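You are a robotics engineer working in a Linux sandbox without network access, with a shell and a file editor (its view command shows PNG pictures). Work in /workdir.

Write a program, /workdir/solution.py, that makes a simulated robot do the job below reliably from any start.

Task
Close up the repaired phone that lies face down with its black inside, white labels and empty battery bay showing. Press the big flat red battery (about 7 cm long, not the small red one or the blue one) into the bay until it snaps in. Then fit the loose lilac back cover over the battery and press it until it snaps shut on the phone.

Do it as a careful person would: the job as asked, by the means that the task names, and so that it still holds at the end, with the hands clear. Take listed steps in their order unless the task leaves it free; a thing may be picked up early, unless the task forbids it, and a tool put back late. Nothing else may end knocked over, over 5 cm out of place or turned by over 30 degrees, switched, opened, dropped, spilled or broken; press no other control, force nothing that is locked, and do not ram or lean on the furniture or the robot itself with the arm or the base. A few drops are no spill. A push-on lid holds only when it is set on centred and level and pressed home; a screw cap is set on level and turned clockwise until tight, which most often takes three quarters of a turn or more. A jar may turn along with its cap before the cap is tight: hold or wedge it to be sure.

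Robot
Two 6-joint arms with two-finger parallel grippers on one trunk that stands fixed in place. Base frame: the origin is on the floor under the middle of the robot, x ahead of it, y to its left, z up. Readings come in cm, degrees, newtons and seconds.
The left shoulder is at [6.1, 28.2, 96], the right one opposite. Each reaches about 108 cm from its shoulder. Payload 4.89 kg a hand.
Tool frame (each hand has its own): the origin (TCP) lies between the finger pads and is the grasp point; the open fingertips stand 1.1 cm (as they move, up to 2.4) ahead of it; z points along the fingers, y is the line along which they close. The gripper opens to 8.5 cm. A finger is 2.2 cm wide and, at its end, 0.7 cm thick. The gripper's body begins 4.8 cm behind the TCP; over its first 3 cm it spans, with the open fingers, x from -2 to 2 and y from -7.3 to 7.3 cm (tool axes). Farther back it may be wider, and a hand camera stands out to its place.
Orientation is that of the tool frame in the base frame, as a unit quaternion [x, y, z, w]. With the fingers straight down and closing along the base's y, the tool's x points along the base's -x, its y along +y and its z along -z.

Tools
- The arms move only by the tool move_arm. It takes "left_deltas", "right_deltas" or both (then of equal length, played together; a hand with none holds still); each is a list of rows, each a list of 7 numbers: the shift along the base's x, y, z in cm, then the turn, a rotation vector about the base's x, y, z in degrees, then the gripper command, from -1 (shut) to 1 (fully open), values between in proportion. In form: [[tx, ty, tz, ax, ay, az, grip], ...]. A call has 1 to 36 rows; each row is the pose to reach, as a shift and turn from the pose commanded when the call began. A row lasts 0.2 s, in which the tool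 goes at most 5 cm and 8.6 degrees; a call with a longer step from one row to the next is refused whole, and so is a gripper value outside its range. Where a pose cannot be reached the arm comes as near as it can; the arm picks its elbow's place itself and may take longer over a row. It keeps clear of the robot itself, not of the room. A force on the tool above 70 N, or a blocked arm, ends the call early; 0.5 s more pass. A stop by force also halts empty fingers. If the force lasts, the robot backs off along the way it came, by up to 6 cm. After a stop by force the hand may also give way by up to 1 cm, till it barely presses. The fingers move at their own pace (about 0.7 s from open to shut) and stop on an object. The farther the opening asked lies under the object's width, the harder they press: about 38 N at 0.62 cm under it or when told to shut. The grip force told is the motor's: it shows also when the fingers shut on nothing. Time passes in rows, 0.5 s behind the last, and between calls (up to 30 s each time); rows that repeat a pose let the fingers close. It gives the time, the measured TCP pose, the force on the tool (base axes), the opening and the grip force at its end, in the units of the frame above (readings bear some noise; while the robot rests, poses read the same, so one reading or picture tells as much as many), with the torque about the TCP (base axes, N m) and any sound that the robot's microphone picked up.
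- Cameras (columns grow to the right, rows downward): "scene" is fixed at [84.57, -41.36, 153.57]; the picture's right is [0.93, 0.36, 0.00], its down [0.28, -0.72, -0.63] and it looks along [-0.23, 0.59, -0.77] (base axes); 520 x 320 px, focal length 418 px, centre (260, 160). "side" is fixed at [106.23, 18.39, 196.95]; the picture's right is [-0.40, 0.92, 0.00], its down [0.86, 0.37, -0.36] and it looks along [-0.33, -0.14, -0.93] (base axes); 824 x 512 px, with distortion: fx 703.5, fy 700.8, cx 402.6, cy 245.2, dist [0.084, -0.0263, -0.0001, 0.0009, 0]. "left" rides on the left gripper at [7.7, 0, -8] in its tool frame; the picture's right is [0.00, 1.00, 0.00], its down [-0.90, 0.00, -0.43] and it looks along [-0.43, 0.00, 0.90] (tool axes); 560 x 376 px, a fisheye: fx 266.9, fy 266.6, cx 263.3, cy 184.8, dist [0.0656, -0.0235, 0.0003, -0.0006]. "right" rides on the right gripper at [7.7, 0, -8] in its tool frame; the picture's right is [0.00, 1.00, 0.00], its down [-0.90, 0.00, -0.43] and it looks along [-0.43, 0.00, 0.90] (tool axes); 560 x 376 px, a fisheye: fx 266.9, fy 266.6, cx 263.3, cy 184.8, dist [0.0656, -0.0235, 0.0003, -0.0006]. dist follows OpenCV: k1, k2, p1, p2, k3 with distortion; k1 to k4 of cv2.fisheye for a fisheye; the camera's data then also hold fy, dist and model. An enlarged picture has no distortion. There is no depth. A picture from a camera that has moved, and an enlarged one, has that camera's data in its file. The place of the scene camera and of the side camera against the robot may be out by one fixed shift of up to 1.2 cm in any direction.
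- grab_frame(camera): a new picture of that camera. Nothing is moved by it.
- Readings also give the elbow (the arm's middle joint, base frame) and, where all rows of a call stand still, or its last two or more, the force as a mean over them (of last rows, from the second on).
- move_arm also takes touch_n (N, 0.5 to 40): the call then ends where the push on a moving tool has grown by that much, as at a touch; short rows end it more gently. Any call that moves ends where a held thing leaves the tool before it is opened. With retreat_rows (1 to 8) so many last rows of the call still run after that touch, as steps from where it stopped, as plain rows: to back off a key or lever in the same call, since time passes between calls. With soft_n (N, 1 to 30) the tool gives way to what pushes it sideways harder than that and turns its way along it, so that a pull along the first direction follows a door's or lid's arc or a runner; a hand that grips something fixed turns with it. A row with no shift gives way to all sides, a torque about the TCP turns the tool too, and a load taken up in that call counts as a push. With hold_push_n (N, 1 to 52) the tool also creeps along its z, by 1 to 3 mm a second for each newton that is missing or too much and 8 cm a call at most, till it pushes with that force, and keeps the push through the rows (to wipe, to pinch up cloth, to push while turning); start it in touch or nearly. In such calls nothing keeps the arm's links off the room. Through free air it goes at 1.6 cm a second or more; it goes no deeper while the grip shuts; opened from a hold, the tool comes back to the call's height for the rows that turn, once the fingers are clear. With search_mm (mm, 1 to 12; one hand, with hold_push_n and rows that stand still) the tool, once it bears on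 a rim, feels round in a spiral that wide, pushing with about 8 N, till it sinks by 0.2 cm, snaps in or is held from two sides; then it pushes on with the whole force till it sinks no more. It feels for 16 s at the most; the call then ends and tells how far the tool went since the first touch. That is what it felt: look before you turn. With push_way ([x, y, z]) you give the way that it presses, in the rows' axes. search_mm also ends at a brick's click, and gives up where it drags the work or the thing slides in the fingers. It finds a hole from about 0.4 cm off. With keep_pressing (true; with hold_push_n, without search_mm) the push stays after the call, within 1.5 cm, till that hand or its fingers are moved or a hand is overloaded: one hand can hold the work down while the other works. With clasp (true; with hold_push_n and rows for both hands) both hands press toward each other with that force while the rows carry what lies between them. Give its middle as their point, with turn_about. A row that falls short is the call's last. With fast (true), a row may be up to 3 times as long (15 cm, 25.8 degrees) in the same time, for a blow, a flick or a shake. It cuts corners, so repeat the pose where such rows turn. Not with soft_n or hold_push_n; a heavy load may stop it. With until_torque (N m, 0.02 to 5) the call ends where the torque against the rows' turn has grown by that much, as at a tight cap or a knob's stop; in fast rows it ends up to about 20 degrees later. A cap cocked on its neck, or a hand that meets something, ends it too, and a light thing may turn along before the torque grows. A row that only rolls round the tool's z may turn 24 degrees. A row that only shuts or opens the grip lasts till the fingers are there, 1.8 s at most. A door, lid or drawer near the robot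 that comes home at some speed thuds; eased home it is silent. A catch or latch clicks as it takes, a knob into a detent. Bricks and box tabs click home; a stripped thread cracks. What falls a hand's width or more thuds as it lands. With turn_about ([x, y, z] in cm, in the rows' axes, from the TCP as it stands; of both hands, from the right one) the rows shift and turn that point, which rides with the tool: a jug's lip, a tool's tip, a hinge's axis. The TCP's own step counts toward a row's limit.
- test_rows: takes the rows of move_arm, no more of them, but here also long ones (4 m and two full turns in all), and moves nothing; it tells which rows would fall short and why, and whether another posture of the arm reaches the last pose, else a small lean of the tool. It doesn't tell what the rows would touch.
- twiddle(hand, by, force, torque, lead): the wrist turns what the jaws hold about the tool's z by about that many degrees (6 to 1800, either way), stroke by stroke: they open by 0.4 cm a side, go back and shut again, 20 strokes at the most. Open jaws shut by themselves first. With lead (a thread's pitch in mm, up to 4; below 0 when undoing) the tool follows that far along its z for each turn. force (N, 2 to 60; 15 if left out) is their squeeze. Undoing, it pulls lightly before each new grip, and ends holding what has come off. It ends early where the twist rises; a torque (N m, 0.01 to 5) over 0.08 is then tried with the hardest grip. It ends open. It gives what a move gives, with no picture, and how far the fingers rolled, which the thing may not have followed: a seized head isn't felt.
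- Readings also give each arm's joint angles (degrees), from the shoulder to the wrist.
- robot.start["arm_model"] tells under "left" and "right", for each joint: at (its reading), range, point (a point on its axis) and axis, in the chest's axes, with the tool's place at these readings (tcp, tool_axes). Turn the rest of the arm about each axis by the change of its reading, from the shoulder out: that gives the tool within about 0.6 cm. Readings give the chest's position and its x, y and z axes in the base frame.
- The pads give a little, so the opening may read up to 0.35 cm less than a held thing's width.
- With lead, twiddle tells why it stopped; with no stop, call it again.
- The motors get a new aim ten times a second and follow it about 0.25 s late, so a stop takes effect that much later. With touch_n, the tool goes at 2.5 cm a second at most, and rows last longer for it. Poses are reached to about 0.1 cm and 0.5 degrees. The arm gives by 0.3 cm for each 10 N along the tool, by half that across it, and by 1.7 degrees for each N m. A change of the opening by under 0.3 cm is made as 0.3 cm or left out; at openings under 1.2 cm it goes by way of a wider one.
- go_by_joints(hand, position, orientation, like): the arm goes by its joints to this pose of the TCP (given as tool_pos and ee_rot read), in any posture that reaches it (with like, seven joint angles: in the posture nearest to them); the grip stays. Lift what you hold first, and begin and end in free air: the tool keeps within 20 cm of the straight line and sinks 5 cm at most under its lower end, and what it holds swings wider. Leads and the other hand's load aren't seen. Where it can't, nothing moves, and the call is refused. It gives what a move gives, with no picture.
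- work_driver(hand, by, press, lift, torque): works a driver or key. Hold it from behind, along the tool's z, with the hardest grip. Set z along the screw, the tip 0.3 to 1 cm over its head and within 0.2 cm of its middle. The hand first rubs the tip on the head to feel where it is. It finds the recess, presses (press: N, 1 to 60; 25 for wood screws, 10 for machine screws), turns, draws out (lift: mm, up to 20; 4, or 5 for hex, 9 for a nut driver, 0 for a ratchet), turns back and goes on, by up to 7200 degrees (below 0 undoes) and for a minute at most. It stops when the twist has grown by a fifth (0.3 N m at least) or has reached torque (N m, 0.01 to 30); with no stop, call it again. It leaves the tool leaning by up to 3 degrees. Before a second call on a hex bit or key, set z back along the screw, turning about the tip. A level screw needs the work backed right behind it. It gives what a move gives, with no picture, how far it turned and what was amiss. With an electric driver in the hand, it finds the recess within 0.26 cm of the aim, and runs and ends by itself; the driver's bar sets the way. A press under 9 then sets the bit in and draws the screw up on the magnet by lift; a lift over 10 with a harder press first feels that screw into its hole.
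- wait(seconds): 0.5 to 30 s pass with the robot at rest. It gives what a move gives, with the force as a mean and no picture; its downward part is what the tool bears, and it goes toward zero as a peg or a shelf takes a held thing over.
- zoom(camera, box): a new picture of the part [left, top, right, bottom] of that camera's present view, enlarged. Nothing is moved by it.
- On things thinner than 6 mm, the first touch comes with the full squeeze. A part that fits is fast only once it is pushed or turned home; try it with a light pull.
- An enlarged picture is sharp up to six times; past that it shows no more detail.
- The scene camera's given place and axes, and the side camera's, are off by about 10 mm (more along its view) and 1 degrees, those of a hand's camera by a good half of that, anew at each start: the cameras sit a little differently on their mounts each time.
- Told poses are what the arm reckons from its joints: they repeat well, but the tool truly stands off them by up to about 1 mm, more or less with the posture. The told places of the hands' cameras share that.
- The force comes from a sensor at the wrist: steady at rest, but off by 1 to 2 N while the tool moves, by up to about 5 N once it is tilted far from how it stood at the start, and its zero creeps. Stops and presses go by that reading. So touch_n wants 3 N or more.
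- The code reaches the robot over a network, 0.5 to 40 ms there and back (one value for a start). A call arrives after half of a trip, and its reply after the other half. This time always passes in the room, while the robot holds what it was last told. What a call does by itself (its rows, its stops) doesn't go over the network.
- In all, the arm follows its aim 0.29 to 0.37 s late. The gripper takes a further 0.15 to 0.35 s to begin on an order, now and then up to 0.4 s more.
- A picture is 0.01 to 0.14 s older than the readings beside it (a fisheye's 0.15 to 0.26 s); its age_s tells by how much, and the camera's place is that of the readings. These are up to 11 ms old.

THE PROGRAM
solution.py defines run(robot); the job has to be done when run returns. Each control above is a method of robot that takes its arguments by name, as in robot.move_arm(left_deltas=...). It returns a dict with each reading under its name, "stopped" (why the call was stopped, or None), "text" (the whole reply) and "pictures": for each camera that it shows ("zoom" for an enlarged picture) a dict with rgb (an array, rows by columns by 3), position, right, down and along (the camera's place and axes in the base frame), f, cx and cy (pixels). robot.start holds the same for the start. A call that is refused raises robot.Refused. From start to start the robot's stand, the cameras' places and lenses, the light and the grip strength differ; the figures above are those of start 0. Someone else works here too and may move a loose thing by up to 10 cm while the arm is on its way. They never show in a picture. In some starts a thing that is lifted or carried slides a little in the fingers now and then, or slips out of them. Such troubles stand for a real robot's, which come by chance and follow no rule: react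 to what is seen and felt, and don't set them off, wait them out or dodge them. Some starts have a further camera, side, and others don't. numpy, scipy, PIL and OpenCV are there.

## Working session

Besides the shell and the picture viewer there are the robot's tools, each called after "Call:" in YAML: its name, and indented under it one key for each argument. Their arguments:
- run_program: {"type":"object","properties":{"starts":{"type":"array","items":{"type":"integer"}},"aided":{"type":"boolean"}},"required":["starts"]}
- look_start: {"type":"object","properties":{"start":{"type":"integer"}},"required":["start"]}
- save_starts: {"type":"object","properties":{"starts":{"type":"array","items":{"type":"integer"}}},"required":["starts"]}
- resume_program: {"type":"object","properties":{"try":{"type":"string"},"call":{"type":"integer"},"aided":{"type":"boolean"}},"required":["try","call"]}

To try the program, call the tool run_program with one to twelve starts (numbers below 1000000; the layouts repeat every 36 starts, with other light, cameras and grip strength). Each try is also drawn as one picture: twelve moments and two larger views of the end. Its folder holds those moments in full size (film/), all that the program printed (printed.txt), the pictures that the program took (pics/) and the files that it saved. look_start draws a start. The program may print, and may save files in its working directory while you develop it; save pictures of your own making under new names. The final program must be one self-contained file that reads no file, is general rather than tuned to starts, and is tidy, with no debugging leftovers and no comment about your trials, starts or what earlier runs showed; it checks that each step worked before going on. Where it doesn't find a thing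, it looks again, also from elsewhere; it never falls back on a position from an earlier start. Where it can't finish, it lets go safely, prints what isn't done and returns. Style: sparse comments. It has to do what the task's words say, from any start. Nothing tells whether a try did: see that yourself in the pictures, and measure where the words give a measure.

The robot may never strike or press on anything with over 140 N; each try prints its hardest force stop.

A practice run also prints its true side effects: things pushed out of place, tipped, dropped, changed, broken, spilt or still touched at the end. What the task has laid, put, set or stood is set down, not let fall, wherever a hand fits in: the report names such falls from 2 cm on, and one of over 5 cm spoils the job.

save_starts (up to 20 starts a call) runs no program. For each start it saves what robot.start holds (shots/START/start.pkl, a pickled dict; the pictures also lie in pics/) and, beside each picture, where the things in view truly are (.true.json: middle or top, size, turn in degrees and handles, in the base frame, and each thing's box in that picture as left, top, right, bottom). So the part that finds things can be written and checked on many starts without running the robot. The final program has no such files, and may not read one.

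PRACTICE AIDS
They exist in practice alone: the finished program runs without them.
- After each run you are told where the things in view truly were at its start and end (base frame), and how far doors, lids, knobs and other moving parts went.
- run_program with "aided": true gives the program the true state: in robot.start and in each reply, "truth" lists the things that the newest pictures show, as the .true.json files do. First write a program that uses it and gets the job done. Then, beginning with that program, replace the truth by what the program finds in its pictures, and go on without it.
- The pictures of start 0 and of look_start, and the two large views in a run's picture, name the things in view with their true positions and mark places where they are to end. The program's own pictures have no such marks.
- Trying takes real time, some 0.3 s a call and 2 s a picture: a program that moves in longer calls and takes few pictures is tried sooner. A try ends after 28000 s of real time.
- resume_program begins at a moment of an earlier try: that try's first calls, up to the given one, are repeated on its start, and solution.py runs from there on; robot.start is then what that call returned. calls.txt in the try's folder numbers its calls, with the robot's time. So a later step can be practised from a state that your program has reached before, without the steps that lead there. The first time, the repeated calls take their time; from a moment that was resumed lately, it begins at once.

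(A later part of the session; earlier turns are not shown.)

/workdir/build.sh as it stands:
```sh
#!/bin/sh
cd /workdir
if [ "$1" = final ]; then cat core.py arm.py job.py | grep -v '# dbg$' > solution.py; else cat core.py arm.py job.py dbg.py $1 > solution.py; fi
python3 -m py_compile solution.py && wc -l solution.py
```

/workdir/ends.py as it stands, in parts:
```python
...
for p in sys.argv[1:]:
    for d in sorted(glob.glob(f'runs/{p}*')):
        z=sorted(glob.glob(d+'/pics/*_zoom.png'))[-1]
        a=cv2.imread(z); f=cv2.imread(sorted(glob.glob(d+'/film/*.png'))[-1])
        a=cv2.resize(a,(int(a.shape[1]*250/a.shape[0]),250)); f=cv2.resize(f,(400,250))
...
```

Call:
run_program:
  starts: [200,201,202,203,204,205,206,207,208,209,210,211]

```text
start 200: the program ran to its end; ended at 145 s after 109 calls; force stops 0; side effects: none; picture: runs/035_start200/film.png
truly, at the start (base frame, cm): rear housing middle [89.0, 5.0, 79.1], turned -90.0 degrees; back cover middle [89.0, 22.0, 78.2], turned -90.0 degrees; phone battery middle [89.0, -12.0, 78.2], turned -90.0 degrees; keypad phone middle [89.0, 5.0, 78.4], turned -90.0 degrees
truly, at the end (base frame, cm): rear housing middle [89.1, 5.1, 79.1], turned -90.0 degrees; back cover middle [89.1, 5.1, 79.3], turned -90.0 degrees; housing screw middle [87.0, -0.7, 78.8], turned -90.0 degrees; phone battery middle [89.1, 4.7, 79.2], turned -90.0 degrees; keypad phone middle [89.1, 5.1, 78.4], turned -90.0 degrees
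truly, parts that move: station heat knob turns from -120 (shut) to 120 (open) degrees: -120 at the start, -120 to -120 on the way, -120 at the end; station power switch turns from -10 (shut) to 10 (open) degrees: -10 at the start, -10 to -10 on the way, -10 at the end
Done: the battery and the cover have snapped in.

start 201: the program ran to its end; ended at 166 s after 128 calls; force stops 0; side effects: none; picture: runs/035_start201/film.png
truly, at the start (base frame, cm): rear housing middle [89.0, 0.0, 79.1], turned -90.0 degrees; back cover middle [89.0, 17.0, 78.2], turned -90.0 degrees; phone battery middle [89.0, -17.0, 78.2], turned -90.0 degrees; USB cable middle [112.0, 48.2, 111.8]; charging socket middle [105.5, 29.5, 78.1], turned -80.0 degrees
truly, at the end (base frame, cm): rear housing middle [89.2, 0.1, 79.1], turned -90.0 degrees; housing screw middle [87.0, 5.9, 78.8], turned -90.0 degrees; USB cable middle [112.0, 48.2, 111.8]; charging socket middle [105.5, 29.5, 78.1], turned -80.0 degrees
truly, parts that move: station heat knob turns from -120 (shut) to 120 (open) degrees: -120 at the start, -120 to -120 on the way, -120 at the end; station power switch turns from -10 (shut) to 10 (open) degrees: -10 at the start, -10 to -10 on the way, -10 at the end
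Trying again: stopped in row 3 (right hand): the held thing left the tool; the commanded pose is now the measured one.
Done: the battery and the cover have snapped in.

start 202: the program ran to its end; ended at 140 s after 109 calls; force stops 0; side effects: none; picture: runs/035_start202/film.png
truly, at the start (base frame, cm): rear housing middle [89.0, 5.0, 79.1], turned -90.0 degrees; phone battery middle [89.0, -12.0, 78.2], turned -90.0 degrees
truly, at the end (base frame, cm): rear housing middle [89.0, 5.0, 79.1], turned -90.0 degrees
truly, parts that move: station heat knob turns from -120 (shut) to 120 (open) degrees: -120 at the start, -120 to -120 on the way, -120 at the end
Done: the battery and the cover have snapped in.

start 203: the program ran to its end; ended at 158 s after 116 calls; force stops 0; side effects: none; picture: runs/035_start203/film.png
truly, at the start (base frame, cm): rear housing middle [89.0, 0.0, 79.1], turned -90.0 degrees; phone battery middle [89.0, -17.0, 78.2], turned -90.0 degrees; back cover middle [89.0, 17.0, 78.2], turned -90.0 degrees
truly, at the end (base frame, cm): rear housing middle [89.0, 0.0, 79.1], turned -90.0 degrees
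truly, parts that move: station heat knob turns from -120 (shut) to 120 (open) degrees: -120 at the start, -120 to -120 on the way, -120 at the end; station power switch turns from -10 (shut) to 10 (open) degrees: -10 at the start, -10 to -10 on the way, -10 at the end
Trying again: stopped in row 8 (left hand): the held thing left the tool; the commanded pose is now the measured one.
Done: the battery and the cover have snapped in.

start 204: the program ran to its end; ended at 171 s after 139 calls; force stops 0; side effects: none; picture: runs/035_start204/film.png
truly, at the start (base frame, cm): rear housing middle [89.0, 5.0, 79.1], turned -90.0 degrees; back cover middle [89.0, 22.0, 78.2], turned -90.0 degrees; phone battery middle [89.0, -12.0, 78.2], turned -90.0 degrees; keypad phone middle [89.0, 5.0, 78.4], turned -90.0 degrees
truly, at the end (base frame, cm): rear housing middle [89.1, 5.0, 79.1], turned -90.0 degrees; back cover middle [89.1, 5.0, 79.3], turned -90.0 degrees; phone battery middle [89.1, 4.6, 79.2], turned -90.0 degrees; keypad phone middle [89.1, 5.0, 78.4], turned -90.0 degrees
truly, parts that move: station heat knob turns from -120 (shut) to 120 (open) degrees: -120 at the start, -120 to -120 on the way, -120 at the end; station power switch turns from -10 (shut) to 10 (open) degrees: -10 at the start, -10 to -10 on the way, -10 at the end
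Trying again: stopped in row 3 (right hand): the held thing left the tool; the commanded pose is now the measured one.
Trying again: stopped in row 4 (left hand): the held thing left the tool; the commanded pose is now the measured one.
Trying again: stopped in row 3 (left hand): the held thing left the tool; the commanded pose is now the measured one.
Done: the battery and the cover have snapped in.

start 205: the program ran to its end; ended at 182 s after 141 calls; force stops 0; side effects: none; picture: runs/035_start205/film.png
truly, at the start (base frame, cm): rear housing middle [89.0, 0.0, 79.1], turned -90.0 degrees; phone battery middle [89.0, -17.0, 78.2], turned -90.0 degrees; back cover middle [89.0, 17.0, 78.2], turned -90.0 degrees; keypad phone middle [89.0, 0.0, 78.4], turned -90.0 degrees
truly, at the end (base frame, cm): rear housing middle [89.1, 0.0, 79.1], turned -90.0 degrees; phone battery middle [89.1, -0.4, 79.2], turned -90.0 degrees; back cover middle [89.1, 0.0, 79.3], turned -90.0 degrees; keypad phone middle [89.1, 0.0, 78.4], turned -90.0 degrees
truly, parts that move: station heat knob turns from -120 (shut) to 120 (open) degrees: -120 at the start, -120 to -120 on the way, -120 at the end; station power switch turns from -10 (shut) to 10 (open) degrees: -10 at the start, -10 to -10 on the way, -10 at the end
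Trying again: stopped in row 5 (right hand): the held thing left the tool; the commanded pose is now the measured one.
Trying again: stopped in row 5 (right hand): the held thing left the tool; the commanded pose is now the measured one.
Trying again: stopped in row 8 (left hand): the held thing left the tool; the commanded pose is now the measured one.
Done: the battery and the cover have snapped in.

start 206: the program ran to its end; ended at 141 s after 108 calls; force stops 0; side effects: none; picture: runs/035_start206/film.png
truly, at the start (base frame, cm): rear housing middle [89.0, 5.0, 79.1], turned -90.0 degrees; back cover middle [89.0, 22.0, 78.2], turned -90.0 degrees; phone battery middle [89.0, -12.0, 78.2], turned -90.0 degrees; keypad phone middle [89.0, 5.0, 78.4], turned -90.0 degrees
truly, at the end (base frame, cm): rear housing middle [89.1, 4.9, 79.1], turned -90.0 degrees; back cover middle [89.1, 4.9, 79.3], turned -90.0 degrees; phone battery middle [89.1, 4.5, 79.2], turned -90.0 degrees; housing screw middle [86.9, -0.9, 78.8], turned -90.0 degrees; keypad phone middle [89.1, 4.9, 78.4], turned -90.0 degrees
truly, parts that move: station heat knob turns from -120 (shut) to 120 (open) degrees: -120 at the start, -120 to -120 on the way, -120 at the end; station power switch turns from -10 (shut) to 10 (open) degrees: -10 at the start, -10 to -10 on the way, -10 at the end
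Done: the battery and the cover have snapped in.

start 207: the program ran to its end; ended at 133 s after 99 calls; force stops 0; side effects: none; picture: runs/035_start207/film.png
truly, at the start (base frame, cm): rear housing middle [89.0, 0.0, 79.1], turned -90.0 degrees; phone battery middle [89.0, -17.0, 78.2], turned -90.0 degrees; back cover middle [89.0, 17.0, 78.2], turned -90.0 degrees; soldering iron middle [106.5, -32.4, 81.1], turned 0.0 degrees; keypad phone middle [89.0, 0.0, 78.4], turned -90.0 degrees; speaker board middle [102.5, -45.0, 78.1], turned -90.0 degrees; iron rest middle [106.5, -31.5, 80.0], turned -90.0 degrees
truly, at the end (base frame, cm): rear housing middle [89.1, 0.0, 79.1], turned -90.0 degrees; housing screw middle [86.9, 5.9, 78.8], turned -90.0 degrees; soldering iron middle [106.5, -32.4, 81.1], turned 0.0 degrees; phone battery middle [89.1, -0.4, 79.2], turned -90.0 degrees; back cover middle [89.1, 0.0, 79.3], turned -90.0 degrees; keypad phone middle [89.1, 0.0, 78.4], turned -90.0 degrees; speaker board middle [102.5, -45.0, 78.1], turned -90.0 degrees; housing screw middle [91.2, 5.9, 78.8], turned -90.0 degrees; iron rest middle [106.5, -31.5, 80.0], turned -90.0 degrees
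truly, parts that move: station heat knob turns from -120 (shut) to 120 (open) degrees: -120 at the start, -120 to -120 on the way, -120 at the end; station power switch turns from -10 (shut) to 10 (open) degrees: -10 at the start, -10 to -10 on the way, -10 at the end
Done: the battery and the cover have snapped in.

start 208: the program ran to its end; ended at 141 s after 111 calls; force stops 0; side effects: none; picture: runs/035_start208/film.png
truly, at the start (base frame, cm): rear housing middle [89.0, 5.0, 79.1], turned -90.0 degrees; phone battery middle [89.0, -12.0, 78.2], turned -90.0 degrees; back cover middle [89.0, 22.0, 78.2], turned -90.0 degrees
truly, at the end (base frame, cm): rear housing middle [89.0, 5.0, 79.1], turned -90.0 degrees; housing screw middle [86.9, -0.9, 78.8], turned -90.0 degrees
truly, parts that move: station heat knob turns from -120 (shut) to 120 (open) degrees: -120 at the start, -120 to -120 on the way, -120 at the end; station power switch turns from -10 (shut) to 10 (open) degrees: -10 at the start, -10 to -10 on the way, -10 at the end
Done: the battery and the cover have snapped in.

start 209: the program ran to its end; ended at 135 s after 99 calls; force stops 0; side effects: none; picture: runs/035_start209/film.png
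truly, at the start (base frame, cm): rear housing middle [89.0, 0.0, 79.1], turned -90.0 degrees; back cover middle [89.0, 17.0, 78.2], turned -90.0 degrees; phone battery middle [89.0, -17.0, 78.2], turned -90.0 degrees; keypad phone middle [89.0, 0.0, 78.4], turned -90.0 degrees; charging socket middle [105.5, 29.5, 78.1], turned -80.0 degrees
truly, at the end (base frame, cm): rear housing middle [89.1, 0.1, 79.1], turned -90.0 degrees; housing screw middle [87.0, 5.9, 78.8], turned -90.0 degrees; housing screw middle [91.3, 5.9, 78.8], turned -90.0 degrees; back cover middle [89.1, 0.1, 79.3], turned -90.0 degrees; phone battery middle [89.1, -0.3, 79.2], turned -90.0 degrees; keypad phone middle [89.1, 0.1, 78.4], turned -90.0 degrees; charging socket middle [105.5, 29.5, 78.1], turned -80.0 degrees
truly, parts that move: station heat knob turns from -120 (shut) to 120 (open) degrees: -120 at the start, -120 to -120 on the way, -120 at the end; station power switch turns from -10 (shut) to 10 (open) degrees: -10 at the start, -10 to -10 on the way, -10 at the end
Done: the battery and the cover have snapped in.

start 210: the program ran to its end; ended at 136 s after 105 calls; force stops 0; side effects: none; picture: runs/035_start210/film.png
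truly, at the start (base frame, cm): rear housing middle [89.0, 5.0, 79.1], turned -90.0 degrees; phone battery middle [89.0, -12.0, 78.2], turned -90.0 degrees; back cover middle [89.0, 22.0, 78.2], turned -90.0 degrees; keypad phone middle [89.0, 5.0, 78.4], turned -90.0 degrees
truly, at the end (base frame, cm): rear housing middle [89.0, 5.0, 79.1], turned -90.0 degrees; housing screw middle [86.9, -0.8, 78.8], turned -90.0 degrees; housing screw middle [91.2, -0.8, 78.8], turned -90.0 degrees; phone battery middle [89.0, 4.6, 79.2], turned -90.0 degrees; back cover middle [89.0, 5.0, 79.3], turned -90.0 degrees; keypad phone middle [89.0, 5.0, 78.4], turned -90.0 degrees
truly, parts that move: station heat knob turns from -120 (shut) to 120 (open) degrees: -120 at the start, -120 to -120 on the way, -120 at the end; station power switch turns from -10 (shut) to 10 (open) degrees: -10 at the start, -10 to -10 on the way, -10 at the end
Done: the battery and the cover have snapped in.

start 211: the program ran to its end; ended at 155 s after 116 calls; force stops 0; side effects: none; picture: runs/035_start211/film.png
truly, at the start (base frame, cm): rear housing middle [89.0, 0.0, 79.1], turned -90.0 degrees; back cover middle [89.0, 17.0, 78.2], turned -90.0 degrees
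truly, at the end (base frame, cm): rear housing middle [89.0, 0.0, 79.1], turned -90.0 degrees; housing screw middle [86.9, 5.8, 78.8], turned -90.0 degrees
truly, parts that move: station heat knob turns from -120 (shut) to 120 (open) degrees: -120 at the start, -120 to -120 on the way, -120 at the end; station power switch turns from -10 (shut) to 10 (open) degrees: -10 at the start, -10 to -10 on the way, -10 at the end
Trying again: stopped in row 8 (right hand): the held thing left the tool; the commanded pose is now the measured one.
Done: the battery and the cover have snapped in.
```

```bash
cd /workdir && cat > ends2.py <<'E'
import sys,glob,cv2,numpy as np
o=[]
def fitin(a,w,h):
    s=min(w/a.shape[1],h/a.shape[0]); a=cv2.resize(a,None,fx=s,fy=s,interpolation=cv2.INTER_AREA); c=np.zeros((h,w,3),np.uint8); c[:a.shape[0],:a.shape[1]]=a[:h,:w]; return c
for p in sys.argv[1:]:
    d=glob.glob(f'runs/{p}*')[0]
    Z=sorted(glob.glob(d+'/pics/*_zoom.png')); first_left=sorted(glob.glob(d+'/pics/*_left.png'))[1]
    bat=[z for z in Z if z.split('/')[-1]<first_left.split('/')[-1]][-1]
    c=np.hstack([fitin(cv2.imread(bat),230,280),fitin(cv2.imread(Z[-1]),230,280),fitin(cv2.imread(sorted(glob.glob(d+'/film/*.png'))[-1]),450,280)])
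    cv2.putText(c,d.split('/')[1],(465,18),0,.6,(0,255,255),2); o.append(c)
while len(o)%2: o.append(o[0]*0)
cv2.imwrite('m1.png',np.vstack([np.hstack(o[j:j+2]) for j in range(0,len(o),2)]))
E
python3 ends2.py 035_start201 035_start202 035_start203 035_start208 035_start211 035_start205; ./build.sh final >/dev/null; cmp solution.py runs/035_start211/solution.py && echo "solution.py is the version that was run"
```

```text
solution.py is the version that was run
```

View /workdir/m1.png

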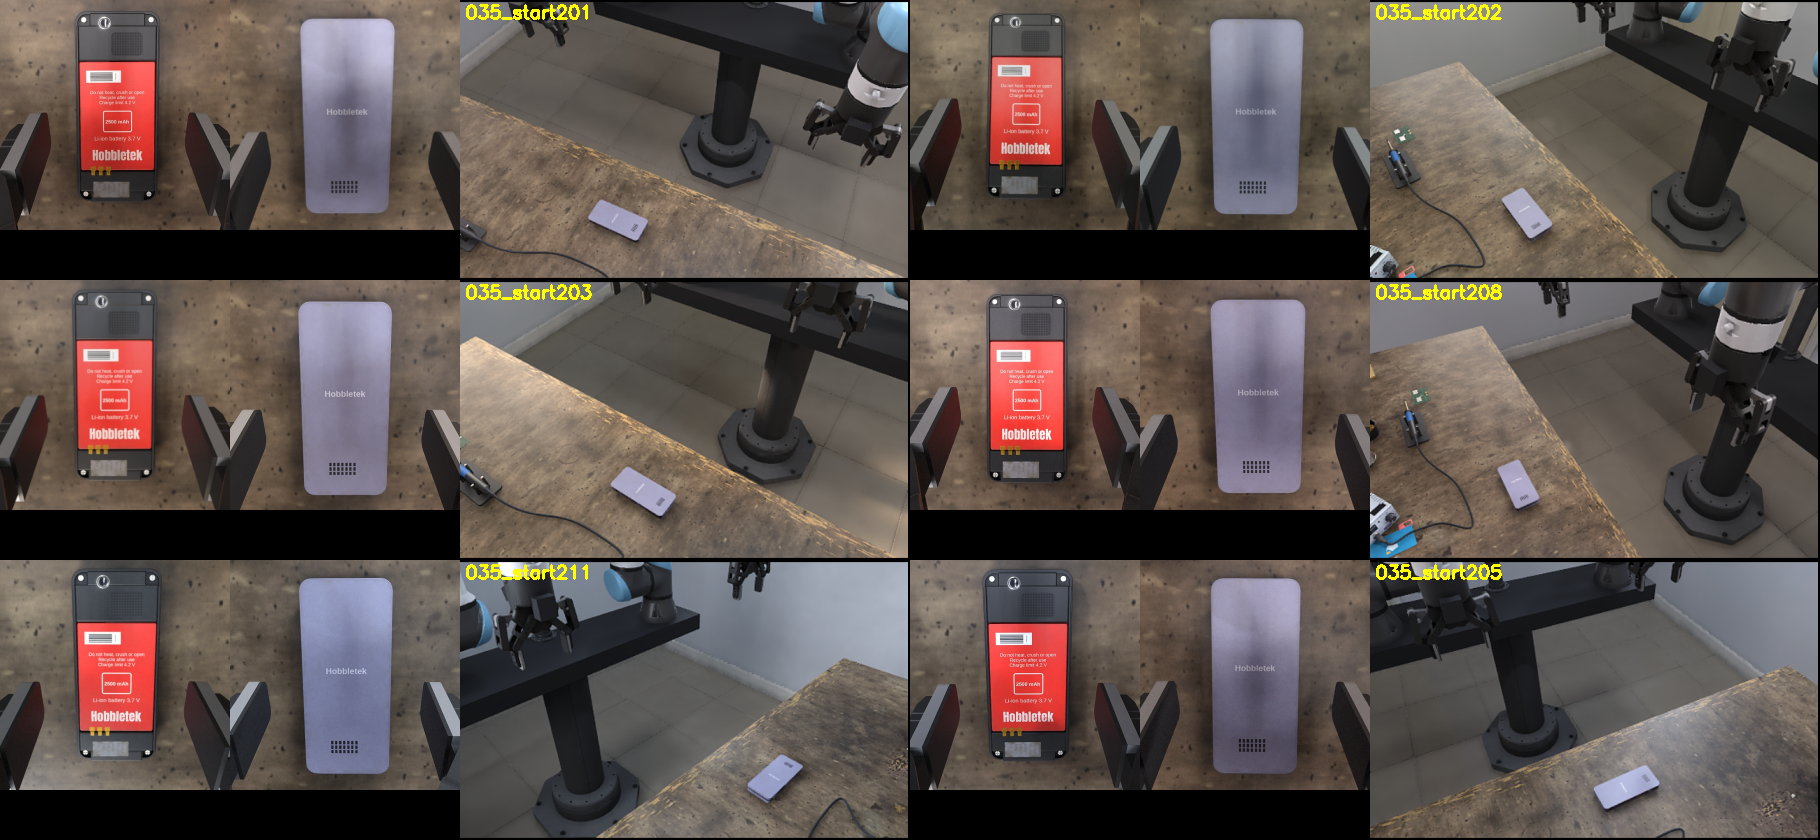

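```bash
cd /workdir && python3 - <<'E'
import cv2,glob,numpy as np
F=sorted(glob.glob('runs/035_start211/film/*.png')); o=[]
for f in (F[0],F[-1]):
    a=cv2.imread(f); h,w=a.shape[:2]; cx,cy=int(w*(775-460)/450),int(h*(778-560)/277); r=int(w*0.1)
    o.append(cv2.resize(a[max(cy-r,0):cy+r,cx-r:cx+r],(560,560),interpolation=cv2.INTER_CUBIC))
cv2.imwrite('m1.png',np.hstack(o))
E
```

```text
(no output)
```

View /workdir/m1.png

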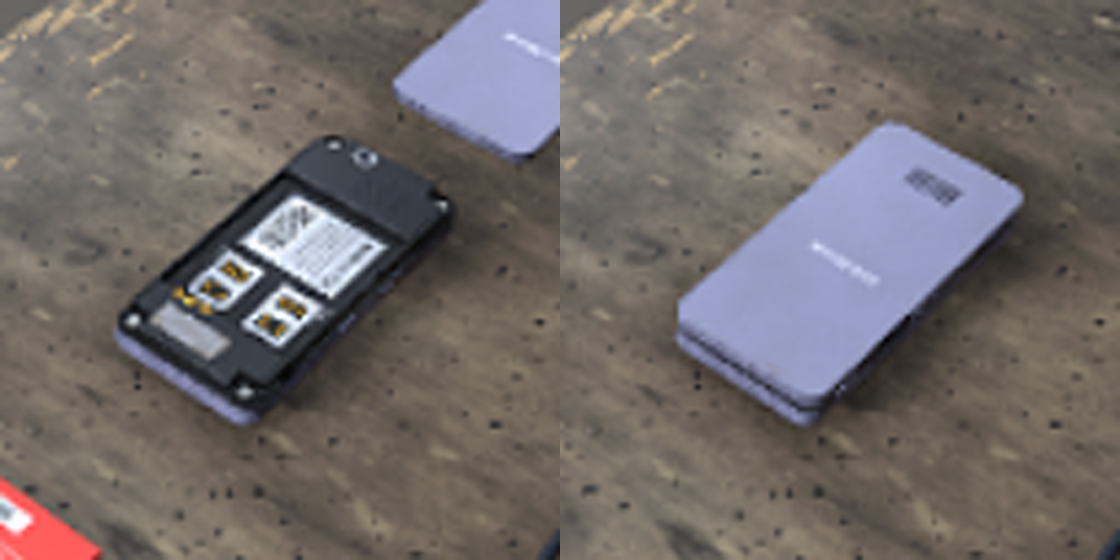

